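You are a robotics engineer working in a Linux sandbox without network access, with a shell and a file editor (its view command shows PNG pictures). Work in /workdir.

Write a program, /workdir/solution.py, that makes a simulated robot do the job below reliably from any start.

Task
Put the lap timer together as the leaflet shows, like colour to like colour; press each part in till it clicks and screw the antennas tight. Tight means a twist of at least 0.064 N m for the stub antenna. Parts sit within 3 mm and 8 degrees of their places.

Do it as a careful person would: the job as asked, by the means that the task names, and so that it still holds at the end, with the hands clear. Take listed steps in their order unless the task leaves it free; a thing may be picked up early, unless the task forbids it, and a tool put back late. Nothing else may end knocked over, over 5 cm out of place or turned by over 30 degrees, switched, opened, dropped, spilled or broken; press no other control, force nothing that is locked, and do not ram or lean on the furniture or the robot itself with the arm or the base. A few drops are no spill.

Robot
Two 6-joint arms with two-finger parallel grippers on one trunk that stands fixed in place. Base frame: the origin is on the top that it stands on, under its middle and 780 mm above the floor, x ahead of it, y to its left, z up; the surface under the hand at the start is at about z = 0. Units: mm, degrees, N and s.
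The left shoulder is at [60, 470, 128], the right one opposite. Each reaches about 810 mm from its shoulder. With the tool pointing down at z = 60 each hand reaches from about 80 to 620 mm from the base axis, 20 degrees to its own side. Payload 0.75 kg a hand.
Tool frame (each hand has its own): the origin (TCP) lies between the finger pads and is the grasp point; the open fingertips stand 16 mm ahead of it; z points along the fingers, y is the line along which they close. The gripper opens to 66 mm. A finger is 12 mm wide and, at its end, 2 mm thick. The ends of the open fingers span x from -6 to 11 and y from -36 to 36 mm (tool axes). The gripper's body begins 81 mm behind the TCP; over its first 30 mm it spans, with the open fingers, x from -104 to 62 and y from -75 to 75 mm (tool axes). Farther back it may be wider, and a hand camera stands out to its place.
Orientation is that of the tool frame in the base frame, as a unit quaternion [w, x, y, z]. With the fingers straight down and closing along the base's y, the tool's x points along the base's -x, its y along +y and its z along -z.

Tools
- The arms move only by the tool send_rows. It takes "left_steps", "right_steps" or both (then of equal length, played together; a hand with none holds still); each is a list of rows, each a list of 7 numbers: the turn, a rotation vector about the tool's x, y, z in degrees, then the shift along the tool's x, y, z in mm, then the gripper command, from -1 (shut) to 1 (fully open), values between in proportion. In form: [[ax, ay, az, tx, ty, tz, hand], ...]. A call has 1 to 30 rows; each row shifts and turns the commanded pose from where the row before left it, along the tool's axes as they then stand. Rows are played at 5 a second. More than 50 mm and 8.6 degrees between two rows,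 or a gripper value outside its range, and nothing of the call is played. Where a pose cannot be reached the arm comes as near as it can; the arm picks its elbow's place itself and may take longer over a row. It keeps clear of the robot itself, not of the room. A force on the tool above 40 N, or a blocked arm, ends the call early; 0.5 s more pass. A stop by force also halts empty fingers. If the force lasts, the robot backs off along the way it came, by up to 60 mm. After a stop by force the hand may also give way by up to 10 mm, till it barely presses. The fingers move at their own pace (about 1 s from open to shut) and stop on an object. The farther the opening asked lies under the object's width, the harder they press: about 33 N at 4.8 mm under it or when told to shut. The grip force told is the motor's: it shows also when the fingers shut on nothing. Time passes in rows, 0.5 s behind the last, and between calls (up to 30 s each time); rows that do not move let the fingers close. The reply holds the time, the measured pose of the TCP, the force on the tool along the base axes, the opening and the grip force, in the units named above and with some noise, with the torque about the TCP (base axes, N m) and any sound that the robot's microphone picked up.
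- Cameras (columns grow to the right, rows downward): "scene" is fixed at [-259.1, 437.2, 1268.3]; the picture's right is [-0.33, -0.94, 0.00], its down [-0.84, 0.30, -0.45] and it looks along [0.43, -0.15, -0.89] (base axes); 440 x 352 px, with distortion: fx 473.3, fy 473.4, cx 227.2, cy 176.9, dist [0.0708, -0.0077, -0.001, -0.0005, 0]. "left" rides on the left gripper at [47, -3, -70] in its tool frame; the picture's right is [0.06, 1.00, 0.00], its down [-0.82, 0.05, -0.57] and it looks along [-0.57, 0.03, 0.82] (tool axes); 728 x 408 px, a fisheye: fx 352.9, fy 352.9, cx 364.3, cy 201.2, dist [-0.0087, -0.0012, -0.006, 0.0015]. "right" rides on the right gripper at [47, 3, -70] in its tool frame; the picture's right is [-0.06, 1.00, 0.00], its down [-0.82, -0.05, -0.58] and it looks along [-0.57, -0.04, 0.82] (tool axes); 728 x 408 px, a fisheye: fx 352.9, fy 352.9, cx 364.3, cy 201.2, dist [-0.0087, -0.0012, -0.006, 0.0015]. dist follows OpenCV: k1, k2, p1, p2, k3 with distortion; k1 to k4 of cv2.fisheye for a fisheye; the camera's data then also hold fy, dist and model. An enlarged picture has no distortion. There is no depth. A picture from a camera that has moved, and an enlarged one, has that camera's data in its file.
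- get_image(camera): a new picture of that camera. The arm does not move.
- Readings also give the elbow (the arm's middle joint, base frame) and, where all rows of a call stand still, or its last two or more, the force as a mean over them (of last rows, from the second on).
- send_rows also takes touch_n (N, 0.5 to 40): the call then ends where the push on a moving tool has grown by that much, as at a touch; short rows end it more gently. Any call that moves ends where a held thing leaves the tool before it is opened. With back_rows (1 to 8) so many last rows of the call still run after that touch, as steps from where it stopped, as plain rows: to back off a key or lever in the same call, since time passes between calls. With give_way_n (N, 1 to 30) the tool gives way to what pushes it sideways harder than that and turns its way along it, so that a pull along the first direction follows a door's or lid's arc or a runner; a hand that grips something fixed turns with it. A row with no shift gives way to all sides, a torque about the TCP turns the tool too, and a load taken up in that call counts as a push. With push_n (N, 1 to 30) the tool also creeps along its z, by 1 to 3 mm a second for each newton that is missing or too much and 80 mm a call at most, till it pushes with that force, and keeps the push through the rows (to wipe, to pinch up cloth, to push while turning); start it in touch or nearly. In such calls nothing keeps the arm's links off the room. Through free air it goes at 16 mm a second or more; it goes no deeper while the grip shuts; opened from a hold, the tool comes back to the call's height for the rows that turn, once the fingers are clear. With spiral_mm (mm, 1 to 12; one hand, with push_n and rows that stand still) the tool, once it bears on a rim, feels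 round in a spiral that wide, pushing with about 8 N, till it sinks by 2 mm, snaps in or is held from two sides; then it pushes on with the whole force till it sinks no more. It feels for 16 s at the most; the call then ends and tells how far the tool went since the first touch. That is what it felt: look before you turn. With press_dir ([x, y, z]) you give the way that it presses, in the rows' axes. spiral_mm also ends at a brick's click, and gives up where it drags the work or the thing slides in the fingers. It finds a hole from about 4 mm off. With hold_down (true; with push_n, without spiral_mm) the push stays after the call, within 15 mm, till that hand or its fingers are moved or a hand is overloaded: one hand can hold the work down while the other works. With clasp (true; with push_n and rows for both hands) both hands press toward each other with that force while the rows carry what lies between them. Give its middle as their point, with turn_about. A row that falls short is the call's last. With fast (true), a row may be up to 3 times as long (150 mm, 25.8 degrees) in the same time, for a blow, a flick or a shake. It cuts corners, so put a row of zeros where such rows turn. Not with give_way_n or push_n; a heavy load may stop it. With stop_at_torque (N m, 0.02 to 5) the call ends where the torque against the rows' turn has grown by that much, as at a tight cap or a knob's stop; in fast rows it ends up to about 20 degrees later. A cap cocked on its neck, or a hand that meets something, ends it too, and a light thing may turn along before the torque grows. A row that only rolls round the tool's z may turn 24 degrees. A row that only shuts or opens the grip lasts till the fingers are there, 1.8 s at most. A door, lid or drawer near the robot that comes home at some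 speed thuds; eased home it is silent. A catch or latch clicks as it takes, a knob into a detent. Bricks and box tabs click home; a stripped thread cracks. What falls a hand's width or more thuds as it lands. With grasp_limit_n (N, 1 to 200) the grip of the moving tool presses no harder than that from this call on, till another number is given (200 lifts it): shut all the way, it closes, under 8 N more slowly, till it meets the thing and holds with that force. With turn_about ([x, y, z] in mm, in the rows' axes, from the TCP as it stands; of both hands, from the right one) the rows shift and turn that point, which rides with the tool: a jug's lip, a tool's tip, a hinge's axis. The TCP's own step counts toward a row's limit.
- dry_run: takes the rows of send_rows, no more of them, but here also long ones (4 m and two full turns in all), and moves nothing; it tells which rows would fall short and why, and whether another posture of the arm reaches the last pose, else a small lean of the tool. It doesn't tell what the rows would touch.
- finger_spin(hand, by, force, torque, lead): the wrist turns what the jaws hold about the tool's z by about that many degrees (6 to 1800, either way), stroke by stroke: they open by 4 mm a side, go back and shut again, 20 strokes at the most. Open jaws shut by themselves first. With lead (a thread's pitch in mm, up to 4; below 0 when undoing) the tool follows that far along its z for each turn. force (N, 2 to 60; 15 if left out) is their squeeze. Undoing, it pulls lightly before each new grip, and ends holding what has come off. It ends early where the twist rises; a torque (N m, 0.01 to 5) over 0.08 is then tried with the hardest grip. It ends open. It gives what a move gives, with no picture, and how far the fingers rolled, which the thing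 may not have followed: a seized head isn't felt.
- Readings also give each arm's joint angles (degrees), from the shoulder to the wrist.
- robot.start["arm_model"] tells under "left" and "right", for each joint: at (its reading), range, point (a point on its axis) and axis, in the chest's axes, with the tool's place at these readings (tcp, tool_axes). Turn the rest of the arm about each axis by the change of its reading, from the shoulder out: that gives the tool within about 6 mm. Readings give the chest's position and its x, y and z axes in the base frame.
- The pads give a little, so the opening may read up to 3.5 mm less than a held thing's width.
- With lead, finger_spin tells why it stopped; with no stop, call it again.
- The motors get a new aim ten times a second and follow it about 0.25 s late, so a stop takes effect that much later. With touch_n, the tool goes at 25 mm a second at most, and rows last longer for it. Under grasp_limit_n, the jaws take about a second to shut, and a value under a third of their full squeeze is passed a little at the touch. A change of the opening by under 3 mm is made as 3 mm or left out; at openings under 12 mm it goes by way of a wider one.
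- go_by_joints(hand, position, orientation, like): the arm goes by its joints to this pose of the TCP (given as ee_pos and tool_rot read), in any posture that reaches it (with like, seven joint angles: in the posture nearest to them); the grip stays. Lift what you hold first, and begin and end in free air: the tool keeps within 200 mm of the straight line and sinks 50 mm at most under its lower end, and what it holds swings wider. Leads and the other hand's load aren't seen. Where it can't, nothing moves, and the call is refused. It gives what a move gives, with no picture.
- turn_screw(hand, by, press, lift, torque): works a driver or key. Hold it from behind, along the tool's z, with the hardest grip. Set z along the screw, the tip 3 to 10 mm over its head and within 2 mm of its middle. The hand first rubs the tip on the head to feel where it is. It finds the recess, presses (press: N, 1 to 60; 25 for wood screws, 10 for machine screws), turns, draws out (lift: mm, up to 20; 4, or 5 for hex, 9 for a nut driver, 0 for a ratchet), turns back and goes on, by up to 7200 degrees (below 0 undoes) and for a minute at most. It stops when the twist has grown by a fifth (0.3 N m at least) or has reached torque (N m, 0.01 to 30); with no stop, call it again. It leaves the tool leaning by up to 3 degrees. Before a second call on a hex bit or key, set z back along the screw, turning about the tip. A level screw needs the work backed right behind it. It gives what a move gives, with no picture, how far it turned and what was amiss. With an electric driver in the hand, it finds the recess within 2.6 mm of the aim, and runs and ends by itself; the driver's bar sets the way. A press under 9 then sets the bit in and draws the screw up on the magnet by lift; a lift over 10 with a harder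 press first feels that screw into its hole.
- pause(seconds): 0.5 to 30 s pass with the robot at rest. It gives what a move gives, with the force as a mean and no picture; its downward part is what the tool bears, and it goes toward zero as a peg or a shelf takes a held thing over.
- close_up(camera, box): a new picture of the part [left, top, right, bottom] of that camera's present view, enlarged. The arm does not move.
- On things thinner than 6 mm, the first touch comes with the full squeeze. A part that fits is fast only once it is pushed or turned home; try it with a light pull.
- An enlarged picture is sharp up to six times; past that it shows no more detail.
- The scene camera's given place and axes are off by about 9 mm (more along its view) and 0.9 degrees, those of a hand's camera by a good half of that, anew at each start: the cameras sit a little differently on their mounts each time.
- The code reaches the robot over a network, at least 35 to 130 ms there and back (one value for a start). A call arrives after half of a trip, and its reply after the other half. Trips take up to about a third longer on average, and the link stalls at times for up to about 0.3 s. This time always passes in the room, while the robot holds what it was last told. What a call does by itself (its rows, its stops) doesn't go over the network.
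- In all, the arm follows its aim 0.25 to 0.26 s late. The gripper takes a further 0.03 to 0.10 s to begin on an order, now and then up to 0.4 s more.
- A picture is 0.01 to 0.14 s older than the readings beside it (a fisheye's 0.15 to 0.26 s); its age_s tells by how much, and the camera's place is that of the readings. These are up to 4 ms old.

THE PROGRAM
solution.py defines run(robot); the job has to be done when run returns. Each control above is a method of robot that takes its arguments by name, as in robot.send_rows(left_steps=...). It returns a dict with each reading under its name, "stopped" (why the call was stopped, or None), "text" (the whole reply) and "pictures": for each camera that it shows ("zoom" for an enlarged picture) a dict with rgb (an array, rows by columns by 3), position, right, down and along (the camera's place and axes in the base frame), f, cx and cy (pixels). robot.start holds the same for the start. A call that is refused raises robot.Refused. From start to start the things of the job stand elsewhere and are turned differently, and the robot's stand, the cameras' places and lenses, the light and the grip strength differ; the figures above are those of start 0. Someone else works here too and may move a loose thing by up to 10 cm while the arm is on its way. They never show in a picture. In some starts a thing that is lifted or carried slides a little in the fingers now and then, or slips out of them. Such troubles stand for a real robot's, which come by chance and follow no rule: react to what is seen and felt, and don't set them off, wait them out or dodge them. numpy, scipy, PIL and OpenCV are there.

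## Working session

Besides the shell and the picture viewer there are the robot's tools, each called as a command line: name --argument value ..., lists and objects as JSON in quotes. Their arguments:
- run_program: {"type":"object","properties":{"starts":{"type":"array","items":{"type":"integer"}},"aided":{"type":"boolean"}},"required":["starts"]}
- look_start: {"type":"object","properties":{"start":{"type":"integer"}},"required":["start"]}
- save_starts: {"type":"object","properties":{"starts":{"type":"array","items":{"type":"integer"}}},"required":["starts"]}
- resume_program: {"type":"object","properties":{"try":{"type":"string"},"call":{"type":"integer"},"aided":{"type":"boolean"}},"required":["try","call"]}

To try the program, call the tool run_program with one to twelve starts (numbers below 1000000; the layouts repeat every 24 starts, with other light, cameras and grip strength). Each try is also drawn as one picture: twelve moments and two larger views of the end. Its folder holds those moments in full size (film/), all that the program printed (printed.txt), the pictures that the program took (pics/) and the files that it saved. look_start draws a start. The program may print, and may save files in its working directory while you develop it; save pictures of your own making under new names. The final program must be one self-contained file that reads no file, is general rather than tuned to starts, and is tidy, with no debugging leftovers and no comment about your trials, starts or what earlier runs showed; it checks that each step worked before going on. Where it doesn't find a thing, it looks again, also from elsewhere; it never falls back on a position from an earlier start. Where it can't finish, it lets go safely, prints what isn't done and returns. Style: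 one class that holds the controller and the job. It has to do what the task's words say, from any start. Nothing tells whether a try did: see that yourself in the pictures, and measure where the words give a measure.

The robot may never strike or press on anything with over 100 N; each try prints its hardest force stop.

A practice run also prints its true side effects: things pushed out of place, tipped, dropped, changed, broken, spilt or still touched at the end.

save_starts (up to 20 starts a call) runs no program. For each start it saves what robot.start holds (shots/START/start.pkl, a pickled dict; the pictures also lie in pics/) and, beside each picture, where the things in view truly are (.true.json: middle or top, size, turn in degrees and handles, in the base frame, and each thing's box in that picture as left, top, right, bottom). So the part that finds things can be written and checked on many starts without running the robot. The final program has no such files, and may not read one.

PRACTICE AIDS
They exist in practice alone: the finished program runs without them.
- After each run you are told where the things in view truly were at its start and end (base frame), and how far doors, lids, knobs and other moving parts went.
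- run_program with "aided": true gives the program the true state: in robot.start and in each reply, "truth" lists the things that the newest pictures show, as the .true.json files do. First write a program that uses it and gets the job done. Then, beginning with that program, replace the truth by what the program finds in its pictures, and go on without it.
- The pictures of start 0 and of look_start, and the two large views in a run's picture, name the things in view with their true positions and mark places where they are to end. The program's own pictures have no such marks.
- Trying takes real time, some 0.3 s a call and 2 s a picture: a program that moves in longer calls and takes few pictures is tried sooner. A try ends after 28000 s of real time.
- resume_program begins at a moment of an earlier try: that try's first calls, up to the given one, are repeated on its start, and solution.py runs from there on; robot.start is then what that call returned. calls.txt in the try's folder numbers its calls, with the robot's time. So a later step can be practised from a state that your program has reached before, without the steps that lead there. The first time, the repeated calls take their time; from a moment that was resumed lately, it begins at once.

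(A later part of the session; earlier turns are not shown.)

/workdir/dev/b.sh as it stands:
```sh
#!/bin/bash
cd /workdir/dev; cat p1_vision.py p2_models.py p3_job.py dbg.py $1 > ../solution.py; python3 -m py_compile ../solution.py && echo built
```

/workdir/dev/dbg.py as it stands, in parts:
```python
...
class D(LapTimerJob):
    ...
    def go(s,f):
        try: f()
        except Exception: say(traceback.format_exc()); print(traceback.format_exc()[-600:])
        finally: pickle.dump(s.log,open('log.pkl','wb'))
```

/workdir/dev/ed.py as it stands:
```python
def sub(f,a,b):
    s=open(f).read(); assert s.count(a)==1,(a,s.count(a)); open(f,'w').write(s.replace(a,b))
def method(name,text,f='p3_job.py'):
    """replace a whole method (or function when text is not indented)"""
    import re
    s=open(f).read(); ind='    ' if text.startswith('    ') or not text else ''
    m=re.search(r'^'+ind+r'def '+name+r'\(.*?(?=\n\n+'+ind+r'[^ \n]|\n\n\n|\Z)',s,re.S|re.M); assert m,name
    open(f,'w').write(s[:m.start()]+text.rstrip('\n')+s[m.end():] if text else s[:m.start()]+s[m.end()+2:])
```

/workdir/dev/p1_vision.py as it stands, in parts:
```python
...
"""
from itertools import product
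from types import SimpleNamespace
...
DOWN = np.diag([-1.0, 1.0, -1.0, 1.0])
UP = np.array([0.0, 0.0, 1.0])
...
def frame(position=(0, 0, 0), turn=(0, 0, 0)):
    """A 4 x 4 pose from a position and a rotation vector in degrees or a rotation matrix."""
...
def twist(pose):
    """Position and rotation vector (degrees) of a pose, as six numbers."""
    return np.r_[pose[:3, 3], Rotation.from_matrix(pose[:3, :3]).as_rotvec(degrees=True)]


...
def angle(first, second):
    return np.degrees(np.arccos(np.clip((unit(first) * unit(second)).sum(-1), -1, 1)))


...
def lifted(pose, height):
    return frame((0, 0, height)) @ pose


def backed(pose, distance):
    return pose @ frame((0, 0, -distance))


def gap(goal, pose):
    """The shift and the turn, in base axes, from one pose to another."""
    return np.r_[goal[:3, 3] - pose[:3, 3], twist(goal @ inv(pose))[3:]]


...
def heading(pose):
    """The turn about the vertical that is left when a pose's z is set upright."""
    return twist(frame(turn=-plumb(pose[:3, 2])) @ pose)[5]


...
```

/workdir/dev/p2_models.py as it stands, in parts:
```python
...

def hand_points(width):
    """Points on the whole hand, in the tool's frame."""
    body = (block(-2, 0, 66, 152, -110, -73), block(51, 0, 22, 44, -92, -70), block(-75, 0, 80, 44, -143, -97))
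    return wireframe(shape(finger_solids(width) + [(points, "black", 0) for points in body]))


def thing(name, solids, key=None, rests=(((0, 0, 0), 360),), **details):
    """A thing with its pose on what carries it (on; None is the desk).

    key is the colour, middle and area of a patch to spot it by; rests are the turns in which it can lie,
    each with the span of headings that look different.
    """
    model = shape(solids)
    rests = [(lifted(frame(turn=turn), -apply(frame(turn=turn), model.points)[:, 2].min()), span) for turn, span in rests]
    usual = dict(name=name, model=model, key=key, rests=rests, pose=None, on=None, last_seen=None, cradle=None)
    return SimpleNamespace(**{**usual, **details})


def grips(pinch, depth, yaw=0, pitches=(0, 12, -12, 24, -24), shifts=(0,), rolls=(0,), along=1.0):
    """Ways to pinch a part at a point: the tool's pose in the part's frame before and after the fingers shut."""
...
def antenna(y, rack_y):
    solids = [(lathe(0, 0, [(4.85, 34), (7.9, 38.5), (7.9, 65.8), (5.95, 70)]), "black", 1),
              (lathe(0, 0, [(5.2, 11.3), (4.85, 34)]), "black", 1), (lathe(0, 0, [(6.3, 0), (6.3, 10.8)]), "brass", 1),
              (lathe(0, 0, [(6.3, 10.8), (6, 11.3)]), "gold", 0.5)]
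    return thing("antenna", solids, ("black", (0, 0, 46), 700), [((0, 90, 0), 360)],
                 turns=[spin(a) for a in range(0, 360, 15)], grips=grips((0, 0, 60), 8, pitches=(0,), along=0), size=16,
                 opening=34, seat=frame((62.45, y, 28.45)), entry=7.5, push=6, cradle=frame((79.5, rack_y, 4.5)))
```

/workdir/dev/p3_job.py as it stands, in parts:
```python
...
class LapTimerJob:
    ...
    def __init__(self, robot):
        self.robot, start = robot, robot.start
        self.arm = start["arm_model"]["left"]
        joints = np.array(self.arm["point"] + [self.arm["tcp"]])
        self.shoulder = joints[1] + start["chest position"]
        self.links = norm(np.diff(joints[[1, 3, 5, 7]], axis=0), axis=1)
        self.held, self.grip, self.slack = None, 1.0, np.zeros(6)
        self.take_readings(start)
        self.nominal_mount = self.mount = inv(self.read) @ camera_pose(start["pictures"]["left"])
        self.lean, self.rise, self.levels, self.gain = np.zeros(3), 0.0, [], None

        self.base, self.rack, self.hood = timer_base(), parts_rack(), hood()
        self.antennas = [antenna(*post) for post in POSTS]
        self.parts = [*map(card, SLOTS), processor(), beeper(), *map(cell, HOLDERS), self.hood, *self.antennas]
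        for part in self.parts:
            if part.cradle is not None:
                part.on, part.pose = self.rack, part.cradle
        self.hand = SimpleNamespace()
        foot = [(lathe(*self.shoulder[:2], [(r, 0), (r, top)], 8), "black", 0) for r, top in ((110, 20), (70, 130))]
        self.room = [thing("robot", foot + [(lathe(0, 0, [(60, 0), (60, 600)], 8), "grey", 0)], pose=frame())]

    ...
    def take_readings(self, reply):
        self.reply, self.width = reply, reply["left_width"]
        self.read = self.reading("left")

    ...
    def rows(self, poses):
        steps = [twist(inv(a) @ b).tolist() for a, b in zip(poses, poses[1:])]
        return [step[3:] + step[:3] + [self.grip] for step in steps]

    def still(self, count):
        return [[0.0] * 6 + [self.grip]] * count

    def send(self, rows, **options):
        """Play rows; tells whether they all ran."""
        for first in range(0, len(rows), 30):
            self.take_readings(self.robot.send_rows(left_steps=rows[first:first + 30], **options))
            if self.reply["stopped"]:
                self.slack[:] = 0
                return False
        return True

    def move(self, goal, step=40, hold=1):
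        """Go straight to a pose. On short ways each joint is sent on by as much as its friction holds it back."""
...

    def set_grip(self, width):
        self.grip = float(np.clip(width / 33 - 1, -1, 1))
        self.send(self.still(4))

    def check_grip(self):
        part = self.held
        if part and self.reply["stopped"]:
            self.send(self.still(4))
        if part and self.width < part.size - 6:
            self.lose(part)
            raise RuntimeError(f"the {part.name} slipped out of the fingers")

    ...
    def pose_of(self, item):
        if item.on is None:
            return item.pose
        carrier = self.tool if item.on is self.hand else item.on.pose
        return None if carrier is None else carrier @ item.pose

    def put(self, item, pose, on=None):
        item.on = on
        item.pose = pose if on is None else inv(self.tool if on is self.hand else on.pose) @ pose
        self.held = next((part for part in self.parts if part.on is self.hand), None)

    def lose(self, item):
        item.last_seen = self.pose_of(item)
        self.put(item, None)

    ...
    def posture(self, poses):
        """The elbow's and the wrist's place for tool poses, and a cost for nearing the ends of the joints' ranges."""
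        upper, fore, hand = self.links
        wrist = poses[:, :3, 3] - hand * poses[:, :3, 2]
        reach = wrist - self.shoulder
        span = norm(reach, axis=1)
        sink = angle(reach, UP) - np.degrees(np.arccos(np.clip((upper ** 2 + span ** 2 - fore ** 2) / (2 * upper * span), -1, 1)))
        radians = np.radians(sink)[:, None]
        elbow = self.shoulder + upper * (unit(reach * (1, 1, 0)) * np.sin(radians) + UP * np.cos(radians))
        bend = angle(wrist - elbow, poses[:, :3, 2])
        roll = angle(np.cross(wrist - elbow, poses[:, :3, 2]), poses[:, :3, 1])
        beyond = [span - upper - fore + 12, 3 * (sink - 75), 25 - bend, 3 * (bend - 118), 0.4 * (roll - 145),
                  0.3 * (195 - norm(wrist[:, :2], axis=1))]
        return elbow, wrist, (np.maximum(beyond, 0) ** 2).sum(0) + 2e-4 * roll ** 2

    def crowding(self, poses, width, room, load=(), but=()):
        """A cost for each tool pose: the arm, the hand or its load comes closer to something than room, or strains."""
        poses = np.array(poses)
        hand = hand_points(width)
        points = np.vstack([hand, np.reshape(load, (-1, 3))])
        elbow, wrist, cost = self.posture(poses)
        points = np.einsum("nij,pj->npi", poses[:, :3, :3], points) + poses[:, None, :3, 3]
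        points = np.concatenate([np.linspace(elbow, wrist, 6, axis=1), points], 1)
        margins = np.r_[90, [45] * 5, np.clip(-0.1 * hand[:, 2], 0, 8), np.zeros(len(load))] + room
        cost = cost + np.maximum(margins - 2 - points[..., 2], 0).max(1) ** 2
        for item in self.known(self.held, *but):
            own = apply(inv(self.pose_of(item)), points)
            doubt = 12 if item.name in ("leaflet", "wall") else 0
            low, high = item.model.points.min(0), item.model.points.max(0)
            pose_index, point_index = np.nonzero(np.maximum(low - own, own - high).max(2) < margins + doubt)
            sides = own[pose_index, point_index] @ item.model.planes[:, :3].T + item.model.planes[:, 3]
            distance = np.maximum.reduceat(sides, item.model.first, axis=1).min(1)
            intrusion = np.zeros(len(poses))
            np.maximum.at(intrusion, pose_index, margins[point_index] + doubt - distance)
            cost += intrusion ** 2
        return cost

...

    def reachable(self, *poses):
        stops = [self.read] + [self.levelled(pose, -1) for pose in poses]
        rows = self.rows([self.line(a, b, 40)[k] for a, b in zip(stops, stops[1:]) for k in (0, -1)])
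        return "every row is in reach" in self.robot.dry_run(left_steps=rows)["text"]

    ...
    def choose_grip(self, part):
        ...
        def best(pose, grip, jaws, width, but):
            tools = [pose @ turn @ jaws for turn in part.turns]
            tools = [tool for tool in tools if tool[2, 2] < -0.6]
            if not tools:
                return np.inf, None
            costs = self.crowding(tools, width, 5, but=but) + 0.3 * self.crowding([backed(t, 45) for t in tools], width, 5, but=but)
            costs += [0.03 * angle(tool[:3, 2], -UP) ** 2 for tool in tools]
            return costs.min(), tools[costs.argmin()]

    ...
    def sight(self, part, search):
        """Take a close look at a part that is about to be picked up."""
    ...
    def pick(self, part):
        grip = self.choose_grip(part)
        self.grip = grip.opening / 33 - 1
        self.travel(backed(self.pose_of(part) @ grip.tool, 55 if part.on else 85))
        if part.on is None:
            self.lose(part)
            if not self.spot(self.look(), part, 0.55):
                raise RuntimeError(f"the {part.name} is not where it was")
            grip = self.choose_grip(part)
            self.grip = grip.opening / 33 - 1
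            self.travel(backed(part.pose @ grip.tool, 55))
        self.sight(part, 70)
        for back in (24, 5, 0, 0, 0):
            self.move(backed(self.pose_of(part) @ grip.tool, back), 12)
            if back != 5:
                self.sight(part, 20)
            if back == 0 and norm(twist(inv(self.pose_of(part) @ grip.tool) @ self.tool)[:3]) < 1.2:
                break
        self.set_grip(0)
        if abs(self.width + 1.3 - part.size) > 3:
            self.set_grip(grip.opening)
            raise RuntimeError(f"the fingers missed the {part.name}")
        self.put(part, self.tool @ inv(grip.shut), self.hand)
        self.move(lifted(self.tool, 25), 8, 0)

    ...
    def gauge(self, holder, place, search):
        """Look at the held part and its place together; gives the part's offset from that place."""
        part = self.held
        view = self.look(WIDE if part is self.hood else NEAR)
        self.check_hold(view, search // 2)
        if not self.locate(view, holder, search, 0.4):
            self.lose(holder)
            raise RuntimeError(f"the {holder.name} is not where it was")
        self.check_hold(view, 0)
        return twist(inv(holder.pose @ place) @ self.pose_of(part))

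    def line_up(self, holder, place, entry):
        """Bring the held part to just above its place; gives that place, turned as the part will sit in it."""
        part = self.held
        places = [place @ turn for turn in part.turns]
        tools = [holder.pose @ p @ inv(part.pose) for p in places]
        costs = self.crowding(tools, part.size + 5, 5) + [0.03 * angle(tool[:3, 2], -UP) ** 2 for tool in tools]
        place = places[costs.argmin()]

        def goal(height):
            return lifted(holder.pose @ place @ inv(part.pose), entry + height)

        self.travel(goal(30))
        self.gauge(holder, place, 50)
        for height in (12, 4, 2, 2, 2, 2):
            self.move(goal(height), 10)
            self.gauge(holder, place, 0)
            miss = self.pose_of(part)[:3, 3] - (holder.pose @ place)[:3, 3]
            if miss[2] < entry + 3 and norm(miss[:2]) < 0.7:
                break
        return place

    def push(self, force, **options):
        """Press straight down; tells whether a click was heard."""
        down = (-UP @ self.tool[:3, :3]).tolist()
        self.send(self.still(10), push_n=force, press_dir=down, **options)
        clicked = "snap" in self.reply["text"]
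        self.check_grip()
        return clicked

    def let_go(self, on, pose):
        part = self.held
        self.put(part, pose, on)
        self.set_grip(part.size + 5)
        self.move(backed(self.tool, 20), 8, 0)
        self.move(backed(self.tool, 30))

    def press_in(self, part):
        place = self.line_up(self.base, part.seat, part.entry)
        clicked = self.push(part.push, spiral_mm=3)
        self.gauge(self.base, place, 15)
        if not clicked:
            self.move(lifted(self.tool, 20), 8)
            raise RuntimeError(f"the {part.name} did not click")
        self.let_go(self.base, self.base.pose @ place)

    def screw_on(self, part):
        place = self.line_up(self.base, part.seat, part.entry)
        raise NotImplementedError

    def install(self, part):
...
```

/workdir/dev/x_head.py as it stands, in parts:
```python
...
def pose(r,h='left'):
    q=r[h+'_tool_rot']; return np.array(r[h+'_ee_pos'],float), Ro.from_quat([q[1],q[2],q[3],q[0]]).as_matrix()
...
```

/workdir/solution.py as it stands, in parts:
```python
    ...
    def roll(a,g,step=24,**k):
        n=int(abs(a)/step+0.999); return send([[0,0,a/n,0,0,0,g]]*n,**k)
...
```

resume_program --try "017_start3" --call 150 --aided true

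```text
start 3: the program ran to its end; ended at 191 s after 81 calls; force stops 0; side effects: lt antenna1 is still touched; picture: runs/018_start3/film.png
truly, at the start (base frame, mm): red receiver card middle [193.0, 42.0, 24.0], turned -90.0 degrees; yellow receiver card middle [193.0, 134.0, 24.0], turned -90.0 degrees; green receiver card middle [193.0, -4.0, 24.0], turned -90.0 degrees; blue receiver card middle [193.0, 88.0, 24.0], turned -90.0 degrees; processor card middle [238.0, 107.0, 24.0], turned -90.0 degrees; round beeper middle [173.0, 225.0, 11.0], turned -142.0 degrees; purple cell middle [436.0, 25.0, 9.0], turned 46.0 degrees; purple cell middle [149.0, 311.0, 9.0], turned -76.0 degrees; timer hood middle [327.0, 485.0, 32.0], turned -167.0 degrees; stub antenna middle [353.0, 134.0, 39.0], turned -90.0 degrees; stub antenna middle [353.0, 88.0, 39.0], turned -90.0 degrees; stub antenna middle [353.0, 42.0, 39.0], turned -90.0 degrees; stub antenna middle [353.0, -4.0, 39.0], turned -90.0 degrees; timer parts rack middle [272.0, 65.0, 10.0], turned -90.0 degrees; timer base middle [297.0, 290.0, 18.0], turned -90.0 degrees; flight battery middle [367.0, -250.0, 19.0], turned -90.0 degrees
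truly, at the end (base frame, mm): red receiver card middle [193.0, 42.0, 24.0], turned -90.0 degrees; yellow receiver card middle [193.0, 134.0, 24.0], turned -90.0 degrees; green receiver card middle [193.0, -4.0, 24.0], turned -90.0 degrees; blue receiver card middle [193.0, 88.0, 24.0], turned -90.0 degrees; processor card middle [238.0, 107.0, 24.0], turned -90.0 degrees; round beeper middle [173.0, 225.0, 11.0], turned -142.0 degrees; purple cell middle [436.0, 25.0, 9.0], turned 46.0 degrees; purple cell middle [149.0, 311.0, 9.0], turned -76.0 degrees; timer hood middle [327.0, 485.0, 32.0], turned -167.0 degrees; stub antenna middle [362.0, 356.0, 63.0], turned -62.0 degrees; stub antenna middle [353.0, 88.0, 39.0], turned -90.0 degrees; stub antenna middle [353.0, 42.0, 39.0], turned -90.0 degrees; stub antenna middle [353.0, -4.0, 39.0], turned -90.0 degrees; timer base middle [299.0, 292.0, 18.0], turned -91.0 degrees; timer leaflet middle [560.0, 374.0, 133.0], turned -94.0 degrees; spare motor middle [312.0, -453.0, 20.0], turned -35.0 degrees
0, 356.0, 66.0], -161.0, 0)]
t 73 q7 -96.0 z 101.3 F [-3.5, -0.3, -0.3] T [0.13, -0.01, 0.0] w 14.4 [] [([361.0, 356.0, 65.0], 0.0, 0)]
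t 84 q7 -95.7 z 100.9 F [-1.9, 0.7, 0.7] T [0.08, -0.07, 0.02] w 14.4 [] [([362.0, 356.0, 65.0], 162.0, 0)]
t 95 q7 -96.0 z 100.8 F [-3.1, 0.5, 0.1] T [-0.03, -0.31, 0.04] w 14.4 [] [([362.0, 356.0, 64.0], -38.0, 0)]
t 106 q7 -95.9 z 100.9 F [-0.6, 0.5, 0.0] T [0.12, -0.01, 0.04] w 14.4 [] [([362.0, 356.0, 64.0], 122.0, 0)]
t 117 q7 -82.1 z 100.7 F [2.7, -1.2, 0.7] T [-0.12, 0.09, -0.12] w 14.4 ['stopped in row 20 (left hand): the torque grew by the amount asked; the commanded pose is now the measured one'] [([362.0, 356.0, 63.0], -58.0, 0)]
0.06 from 30.3 0.04 t 123 q7 26.8 z 100.7 F [3.6, -1.4, 0.6] T [0.07, 0.2, 0.0] w 14.4 ['stopped in row 3 (left hand): the torque grew by the amount asked; the commanded pose is now the measured one'] [([362.0, 356.0, 63.0], -61.0, 0)]
0.08 from 29.9 0.01 t 128 q7 28.6 z 100.7 F [2.6, -0.6, 1.1] T [-0.03, 0.24, -0.06] w 14.4 ['stopped in row 3 (left hand): the torque grew by the amount asked; the commanded pose is now the measured one'] [([362.0, 356.0, 63.0], -62.0, 0)]
0.1 from 30.0 0.03 t 133 q7 28.8 z 100.6 F [4.0, -2.0, 1.1] T [0.01, 0.2, -0.13] w 14.4 ['stopped in row 3 (left hand): the torque grew by the amount asked; the commanded pose is now the measured one'] [([362.0, 356.0, 63.0], -62.0, 0)]
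0.13 from 30.2 0.01 t 138 q7 28.6 z 100.5 F [3.3, -1.2, 1.9] T [-0.03, 0.18, -0.11] w 14.4 ['stopped in row 3 (left hand): the torque grew by the amount asked; the commanded pose is now the measured one'] [([362.0, 356.0, 63.0], -61.0, 0)]
0.17 from 30.0 0.01 t 143 q7 27.7 z 100.8 F [2.3, -1.1, 1.2] T [0.04, 0.19, -0.13] w 14.4 ['stopped in row 4 (left hand): the torque grew by the amount asked; the commanded pose is now the measured one'] [([362.0, 356.0, 63.0], -61.0, 0)]
0.22 from 29.8 0.02 t 152 q7 8.0 z 100.7 F [3.1, -1.4, 0.8] T [0.16, 0.14, -0.04] w 14.0 ['stopped in row 13 (left hand): the torque grew by the amount asked; the commanded pose is now the measured one'] [([362.0, 356.0, 63.0], -62.0, 0)]
0.3 from 29.9 0.01 t 165 q7 -28.5 z 100.3 F [1.0, -0.7, -0.4] T [0.01, 0.05, 0.21] w 14.4 [] [([362.0, 356.0, 63.0], -62.0, 0)]
0.4 from 29.6 0.03 t 178 q7 -28.9 z 100.4 F [0.8, -0.1, 2.7] T [0.08, 0.18, 0.18] w 14.4 [] [([362.0, 356.0, 63.0], -62.0, 0)]
0.6 from 30.2 -0.07 t 191 q7 -29.0 z 100.5 F [-1.6, -0.1, 0.7] T [0.26, -0.06, 0.15] w 14.4 [] [([362.0, 356.0, 63.0], -62.0, 0)]
```

```bash
cd /workdir/dev; python3 - <<'E'
from ed import *
sub('p2_models.py','[(4.85, 34), (7.9, 38.5), (7.9, 65.8), (5.95, 70)]','[(4.95, 34), (8.05, 38.5), (8.05, 65.8), (6.07, 70)]')
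sub('p2_models.py','[(5.2, 11.3), (4.85, 34)]','[(5.25, 11.3), (4.95, 34)]')
sub('p2_models.py','[(6.3, 0), (6.3, 10.8)]','[(6.4, 0), (6.4, 10.8)]')
sub('p2_models.py','[(6.3, 10.8), (6, 11.3)]','[(6.4, 10.8), (6.1, 11.3)]')
sub('p2_models.py','seat=frame((62.45, y, 28.45)), entry=7.5, push=6','seat=frame((62.45, y, 28.2)), entry=7.8')
sub('p2_models.py','def hand_points(width):','@lru_cache\ndef hand_points(width):')
sub('p2_models.py','last_seen=None, cradle=None)','last_seen=None, cradle=None, tried=[])')
sub('p1_vision.py','from itertools import product','from functools import lru_cache\nfrom itertools import product')
sub('p3_job.py','hand = hand_points(width)','hand = hand_points(round(width))')
sub('p3_job.py','0.3 * (195 - norm(wrist[:, :2], axis=1))','0.5 * (205 - norm(wrist[:, :2], axis=1))')
sub('p3_job.py','[(60, 0), (60, 600)]','[(70, 0), (70, 600)]')
method('reachable','')
method('set_grip','''    def set_grip(self, width, force=200):
        self.grip = float(np.clip(width / 33 - 1, -1, 1))
        self.send(self.still(3), grasp_limit_n=force)
''')
sub('p3_job.py','''            self.take_readings(self.robot.send_rows(left_steps=rows[first:first + 30], **options))
''','''            self.take_readings(self.robot.send_rows(left_steps=rows[first:first + 30], **options))
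            self.clicked = self.clicked or "snap" in self.reply["text"]
''')
sub('p3_job.py','self.held, self.grip, self.slack = None, 1.0, np.zeros(6)','self.held, self.grip, self.slack, self.clicked = None, 1.0, np.zeros(6), False')
method('push','''    def push(self, force, **options):
        self.send(self.still(10), push_n=force, press_dir=(-UP @ self.tool[:3, :3]).tolist(), **options)
        self.check_grip()
''')
sub('p3_job.py','''        return twist(inv(holder.pose @ place) @ self.pose_of(part))
''','''        return self.pose_of(part)[:3, 3] - (holder.pose @ place)[:3, 3]
''')
sub('p3_job.py','''            self.gauge(holder, place, 0)
            miss = self.pose_of(part)[:3, 3] - (holder.pose @ place)[:3, 3]
''','''            miss = self.gauge(holder, place, 0)
''')
method('press_in','''    def press_in(self, part):
        place = self.line_up(self.base, part.seat, part.entry)
        self.clicked = False
        self.push(part.push, spiral_mm=3)
        if not self.clicked and self.gauge(self.base, place, 15)[2] < part.entry - 2:
            self.push(30)
        if not self.clicked:
            self.move(lifted(self.tool, part.entry + 10), 5)
            raise RuntimeError(f"the {part.name} did not click")
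        self.gauge(self.base, place, 15)
        self.let_go(self.base, self.base.pose @ place)
        self.sight(part, 20)
''')
method('screw_on','''    def roll(self, degrees, step, **options):
        """Turn the hand about its own axis; gives how far it turned."""
        count, before = int(abs(degrees) / step) + 1, self.reply["left_joint angles"][6]
        self.send([[0.0, 0.0, degrees / count, 0.0, 0.0, 0.0, self.grip]] * count, **options)
        return before - self.reply["left_joint angles"][6]

    def stroke(self, part, span, step, force, torque):
        """Take a new grip on an antenna and turn it; gives how far, and whether the twist rose to the torque."""
        self.set_grip(part.size + 9)
        self.roll(self.reply["left_joint angles"][6] - span / 2, 23)
        self.set_grip(0, force)
        if abs(self.width + 1 - part.size) > 4:
            self.set_grip(part.opening)
            self.lose(part)
            raise RuntimeError("the antenna left its post")
        turned = self.roll(span, step, stop_at_torque=torque)
        return turned, "torque" in (self.reply["stopped"] or "")

    def screw_on(self, part):
        place = self.line_up(self.base, part.seat, part.entry)
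        self.move(lifted(self.base.pose @ place @ inv(part.pose), part.entry - 3.5), 3)
        sunk = self.gauge(self.base, place, 0)[2] < part.entry - 2
        self.push(4) if sunk else self.push(8, spiral_mm=2)
        miss = self.gauge(self.base, place, 10)
        if miss[2] > part.entry - 2 or norm(miss[:2]) > 2:
            self.move(lifted(self.tool, 15), 5)
            raise RuntimeError("the antenna missed its post")
        first = [[*(-8 * part.pose[:3, 2]).tolist(), 0.0, 0.0, 0.0, self.grip]] * 10
        self.send(first, turn_about=part.pose[:3, 3].tolist(), stop_at_torque=0.06)
        self.put(part, lifted(self.base.pose @ place, 2.5), self.base)
        self.set_grip(part.size + 9)
        self.roll(self.reply["left_joint angles"][6], 23)
        self.sight(part, 20)
        self.move(self.base.pose @ frame(part.pose[:3, 3], (0, 0, heading(self.tool @ DOWN) - heading(self.base.pose)))
                  @ part.grips[0].shut, 5)
        total, stiff = 80, False
        while not stiff and total < 2000:
            turned, stiff = self.stroke(part, 220, 12, 18, 0.05)
            total += turned
        tight = self.stroke(part, 40, 2, 28, 0.09)[1]
        print("antenna", total, stiff, tight)
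        self.set_grip(part.size + 9)
        self.let_go(self.base, self.base.pose @ place, part)
        self.sight(part, 20)
''')
method('let_go','''    def let_go(self, on, pose, part=None):
        part = part or self.held
        self.put(part, pose, on)
        self.set_grip(part.size + 6)
        self.move(backed(self.tool, 20), 8, 0)
        self.move(backed(self.tool, 30))
''')
sub('p3_job.py','''            costs += [0.03 * angle(tool[:3, 2], -UP) ** 2 for tool in tools]
            return''','''            costs += [0.03 * angle(tool[:3, 2], -UP) ** 2 + 60 * sum(norm(gap(tool, old)) < 15 for old in part.tried)
                      for tool in tools]
            return''')
sub('p3_job.py','''            if back == 0 and norm(twist(inv(self.pose_of(part) @ grip.tool) @ self.tool)[:3]) < 1.2:
                break
''','''            miss = norm(gap(self.pose_of(part) @ grip.tool, self.tool)[:3])
            if back == 0 and miss < 1.2:
                break
        part.tried.append(self.pose_of(part) @ grip.tool)
        if miss > 3.5:
            raise RuntimeError(f"the hand did not get to the {part.name}")
''')
E
cat > x2.py <<'E'
def run(robot):
    j=D(robot); j.go(j.run)
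E
./b.sh x2.py
```

```text
built
```

run_program --starts '[3,22]'

```text
start 3: the program ran to its end; ended at 273 s after 166 calls; force stops 4, the hardest at 48 N; side effects: lt green is still touched; picture: runs/019_start3/film.png
truly, at the start (base frame, mm): red receiver card middle [193.0, 42.0, 24.0], turned -90.0 degrees; yellow receiver card middle [193.0, 134.0, 24.0], turned -90.0 degrees; green receiver card middle [193.0, -4.0, 24.0], turned -90.0 degrees; blue receiver card middle [193.0, 88.0, 24.0], turned -90.0 degrees; processor card middle [238.0, 107.0, 24.0], turned -90.0 degrees; round beeper middle [173.0, 225.0, 11.0], turned -142.0 degrees; purple cell middle [436.0, 25.0, 9.0], turned 46.0 degrees; purple cell middle [149.0, 311.0, 9.0], turned -76.0 degrees; timer hood middle [327.0, 485.0, 32.0], turned -167.0 degrees; stub antenna middle [353.0, 134.0, 39.0], turned -90.0 degrees; stub antenna middle [353.0, 88.0, 39.0], turned -90.0 degrees; stub antenna middle [353.0, 42.0, 39.0], turned -90.0 degrees; stub antenna middle [353.0, -4.0, 39.0], turned -90.0 degrees; timer parts rack middle [272.0, 65.0, 10.0], turned -90.0 degrees; timer base middle [297.0, 290.0, 18.0], turned -90.0 degrees; flight battery middle [367.0, -250.0, 19.0], turned -90.0 degrees
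truly, at the end (base frame, mm): red receiver card middle [310.0, 349.0, 31.0], turned -92.0 degrees; yellow receiver card middle [309.0, 311.0, 32.0], turned -91.0 degrees; green receiver card middle [313.0, 272.0, 42.0], turned -88.0 degrees; blue receiver card middle [193.0, 91.0, 24.0], turned -91.0 degrees; processor card middle [238.0, 110.0, 24.0], turned -91.0 degrees; round beeper middle [173.0, 225.0, 11.0], turned -142.0 degrees; purple cell middle [436.0, 25.0, 9.0], turned 46.0 degrees; purple cell middle [149.0, 311.0, 9.0], turned -76.0 degrees; timer hood middle [327.0, 485.0, 32.0], turned -167.0 degrees; stub antenna middle [353.0, 135.0, 39.0], turned -91.0 degrees; stub antenna middle [353.0, 89.0, 39.0], turned -91.0 degrees; stub antenna middle [352.0, 43.0, 39.0], turned -91.0 degrees; stub antenna middle [351.0, -3.0, 39.0], turned -91.0 degrees; timer base middle [290.0, 292.0, 18.0], turned -91.0 degrees; timer parts rack middle [271.0, 68.0, 10.0], turned -91.0 degrees; spare motor middle [312.0, -453.0, 20.0], turned -35.0 degrees
Trouble: the green card did not click.
Trouble: the green card did not click.
Trouble: the green card did not click.
Trouble: the green card did not click.
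Trouble: the green card did not click.

start 22: the program ran to its end; ended at 325 s after 280 calls; force stops 0; side effects: none; picture: runs/019_start22/film.png
truly, at the start (base frame, mm): red receiver card middle [261.0, 65.0, 24.0], turned -92.0 degrees; yellow receiver card middle [264.0, 157.0, 24.0], turned -92.0 degrees; green receiver card middle [259.0, 19.0, 24.0], turned -92.0 degrees; blue receiver card middle [263.0, 111.0, 24.0], turned -92.0 degrees; processor card middle [309.0, 128.0, 24.0], turned -92.0 degrees; round beeper middle [564.0, 86.0, 11.0], turned -19.0 degrees; purple cell middle [335.0, 413.0, 9.0], turned -33.0 degrees; purple cell middle [199.0, 109.0, 9.0], turned 79.0 degrees; timer hood middle [325.0, 532.0, 32.0], turned -179.0 degrees; stub antenna middle [424.0, 150.0, 39.0], turned -92.0 degrees; stub antenna middle [422.0, 104.0, 39.0], turned -92.0 degrees; stub antenna middle [420.0, 58.0, 39.0], turned -92.0 degrees; stub antenna middle [418.0, 12.0, 39.0], turned -92.0 degrees; timer parts rack middle [340.0, 85.0, 10.0], turned -92.0 degrees; timer base middle [347.0, 290.0, 18.0], turned -90.0 degrees; timer leaflet middle [595.0, 366.0, 133.0], turned -91.0 degrees
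truly, at the end (base frame, mm): red receiver card middle [366.0, 347.0, 31.0], turned -93.0 degrees; yellow receiver card middle [366.0, 309.0, 31.0], turned -90.0 degrees; green receiver card middle [365.0, 271.0, 31.0], turned 90.0 degrees; blue receiver card middle [365.0, 233.0, 31.0], turned -90.0 degrees; processor card middle [332.0, 317.0, 31.0], turned -90.0 degrees; round beeper middle [333.0, 239.0, 23.0], turned -98.0 degrees; purple cell middle [335.0, 413.0, 9.0], turned -33.0 degrees; purple cell middle [199.0, 109.0, 9.0], turned 79.0 degrees; timer hood middle [325.0, 532.0, 32.0], turned -179.0 degrees; stub antenna middle [423.0, 155.0, 39.0], turned -94.0 degrees; stub antenna middle [420.0, 109.0, 39.0], turned -94.0 degrees; stub antenna middle [417.0, 63.0, 39.0], turned -94.0 degrees; stub antenna middle [414.0, 17.0, 39.0], turned -94.0 degrees; timer base middle [347.0, 290.0, 18.0], turned -90.0 degrees; spare motor middle [361.0, -453.0, 20.0], turned -35.0 degrees; spare motor middle [355.0, -497.0, 20.0], turned -110.0 degrees
Trouble: the base is not where it was.
Trouble: the beeper is not where it was.
Trouble: the beeper was not found.
Trouble: the beeper was not found.
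Trouble: the beeper was not found.
```

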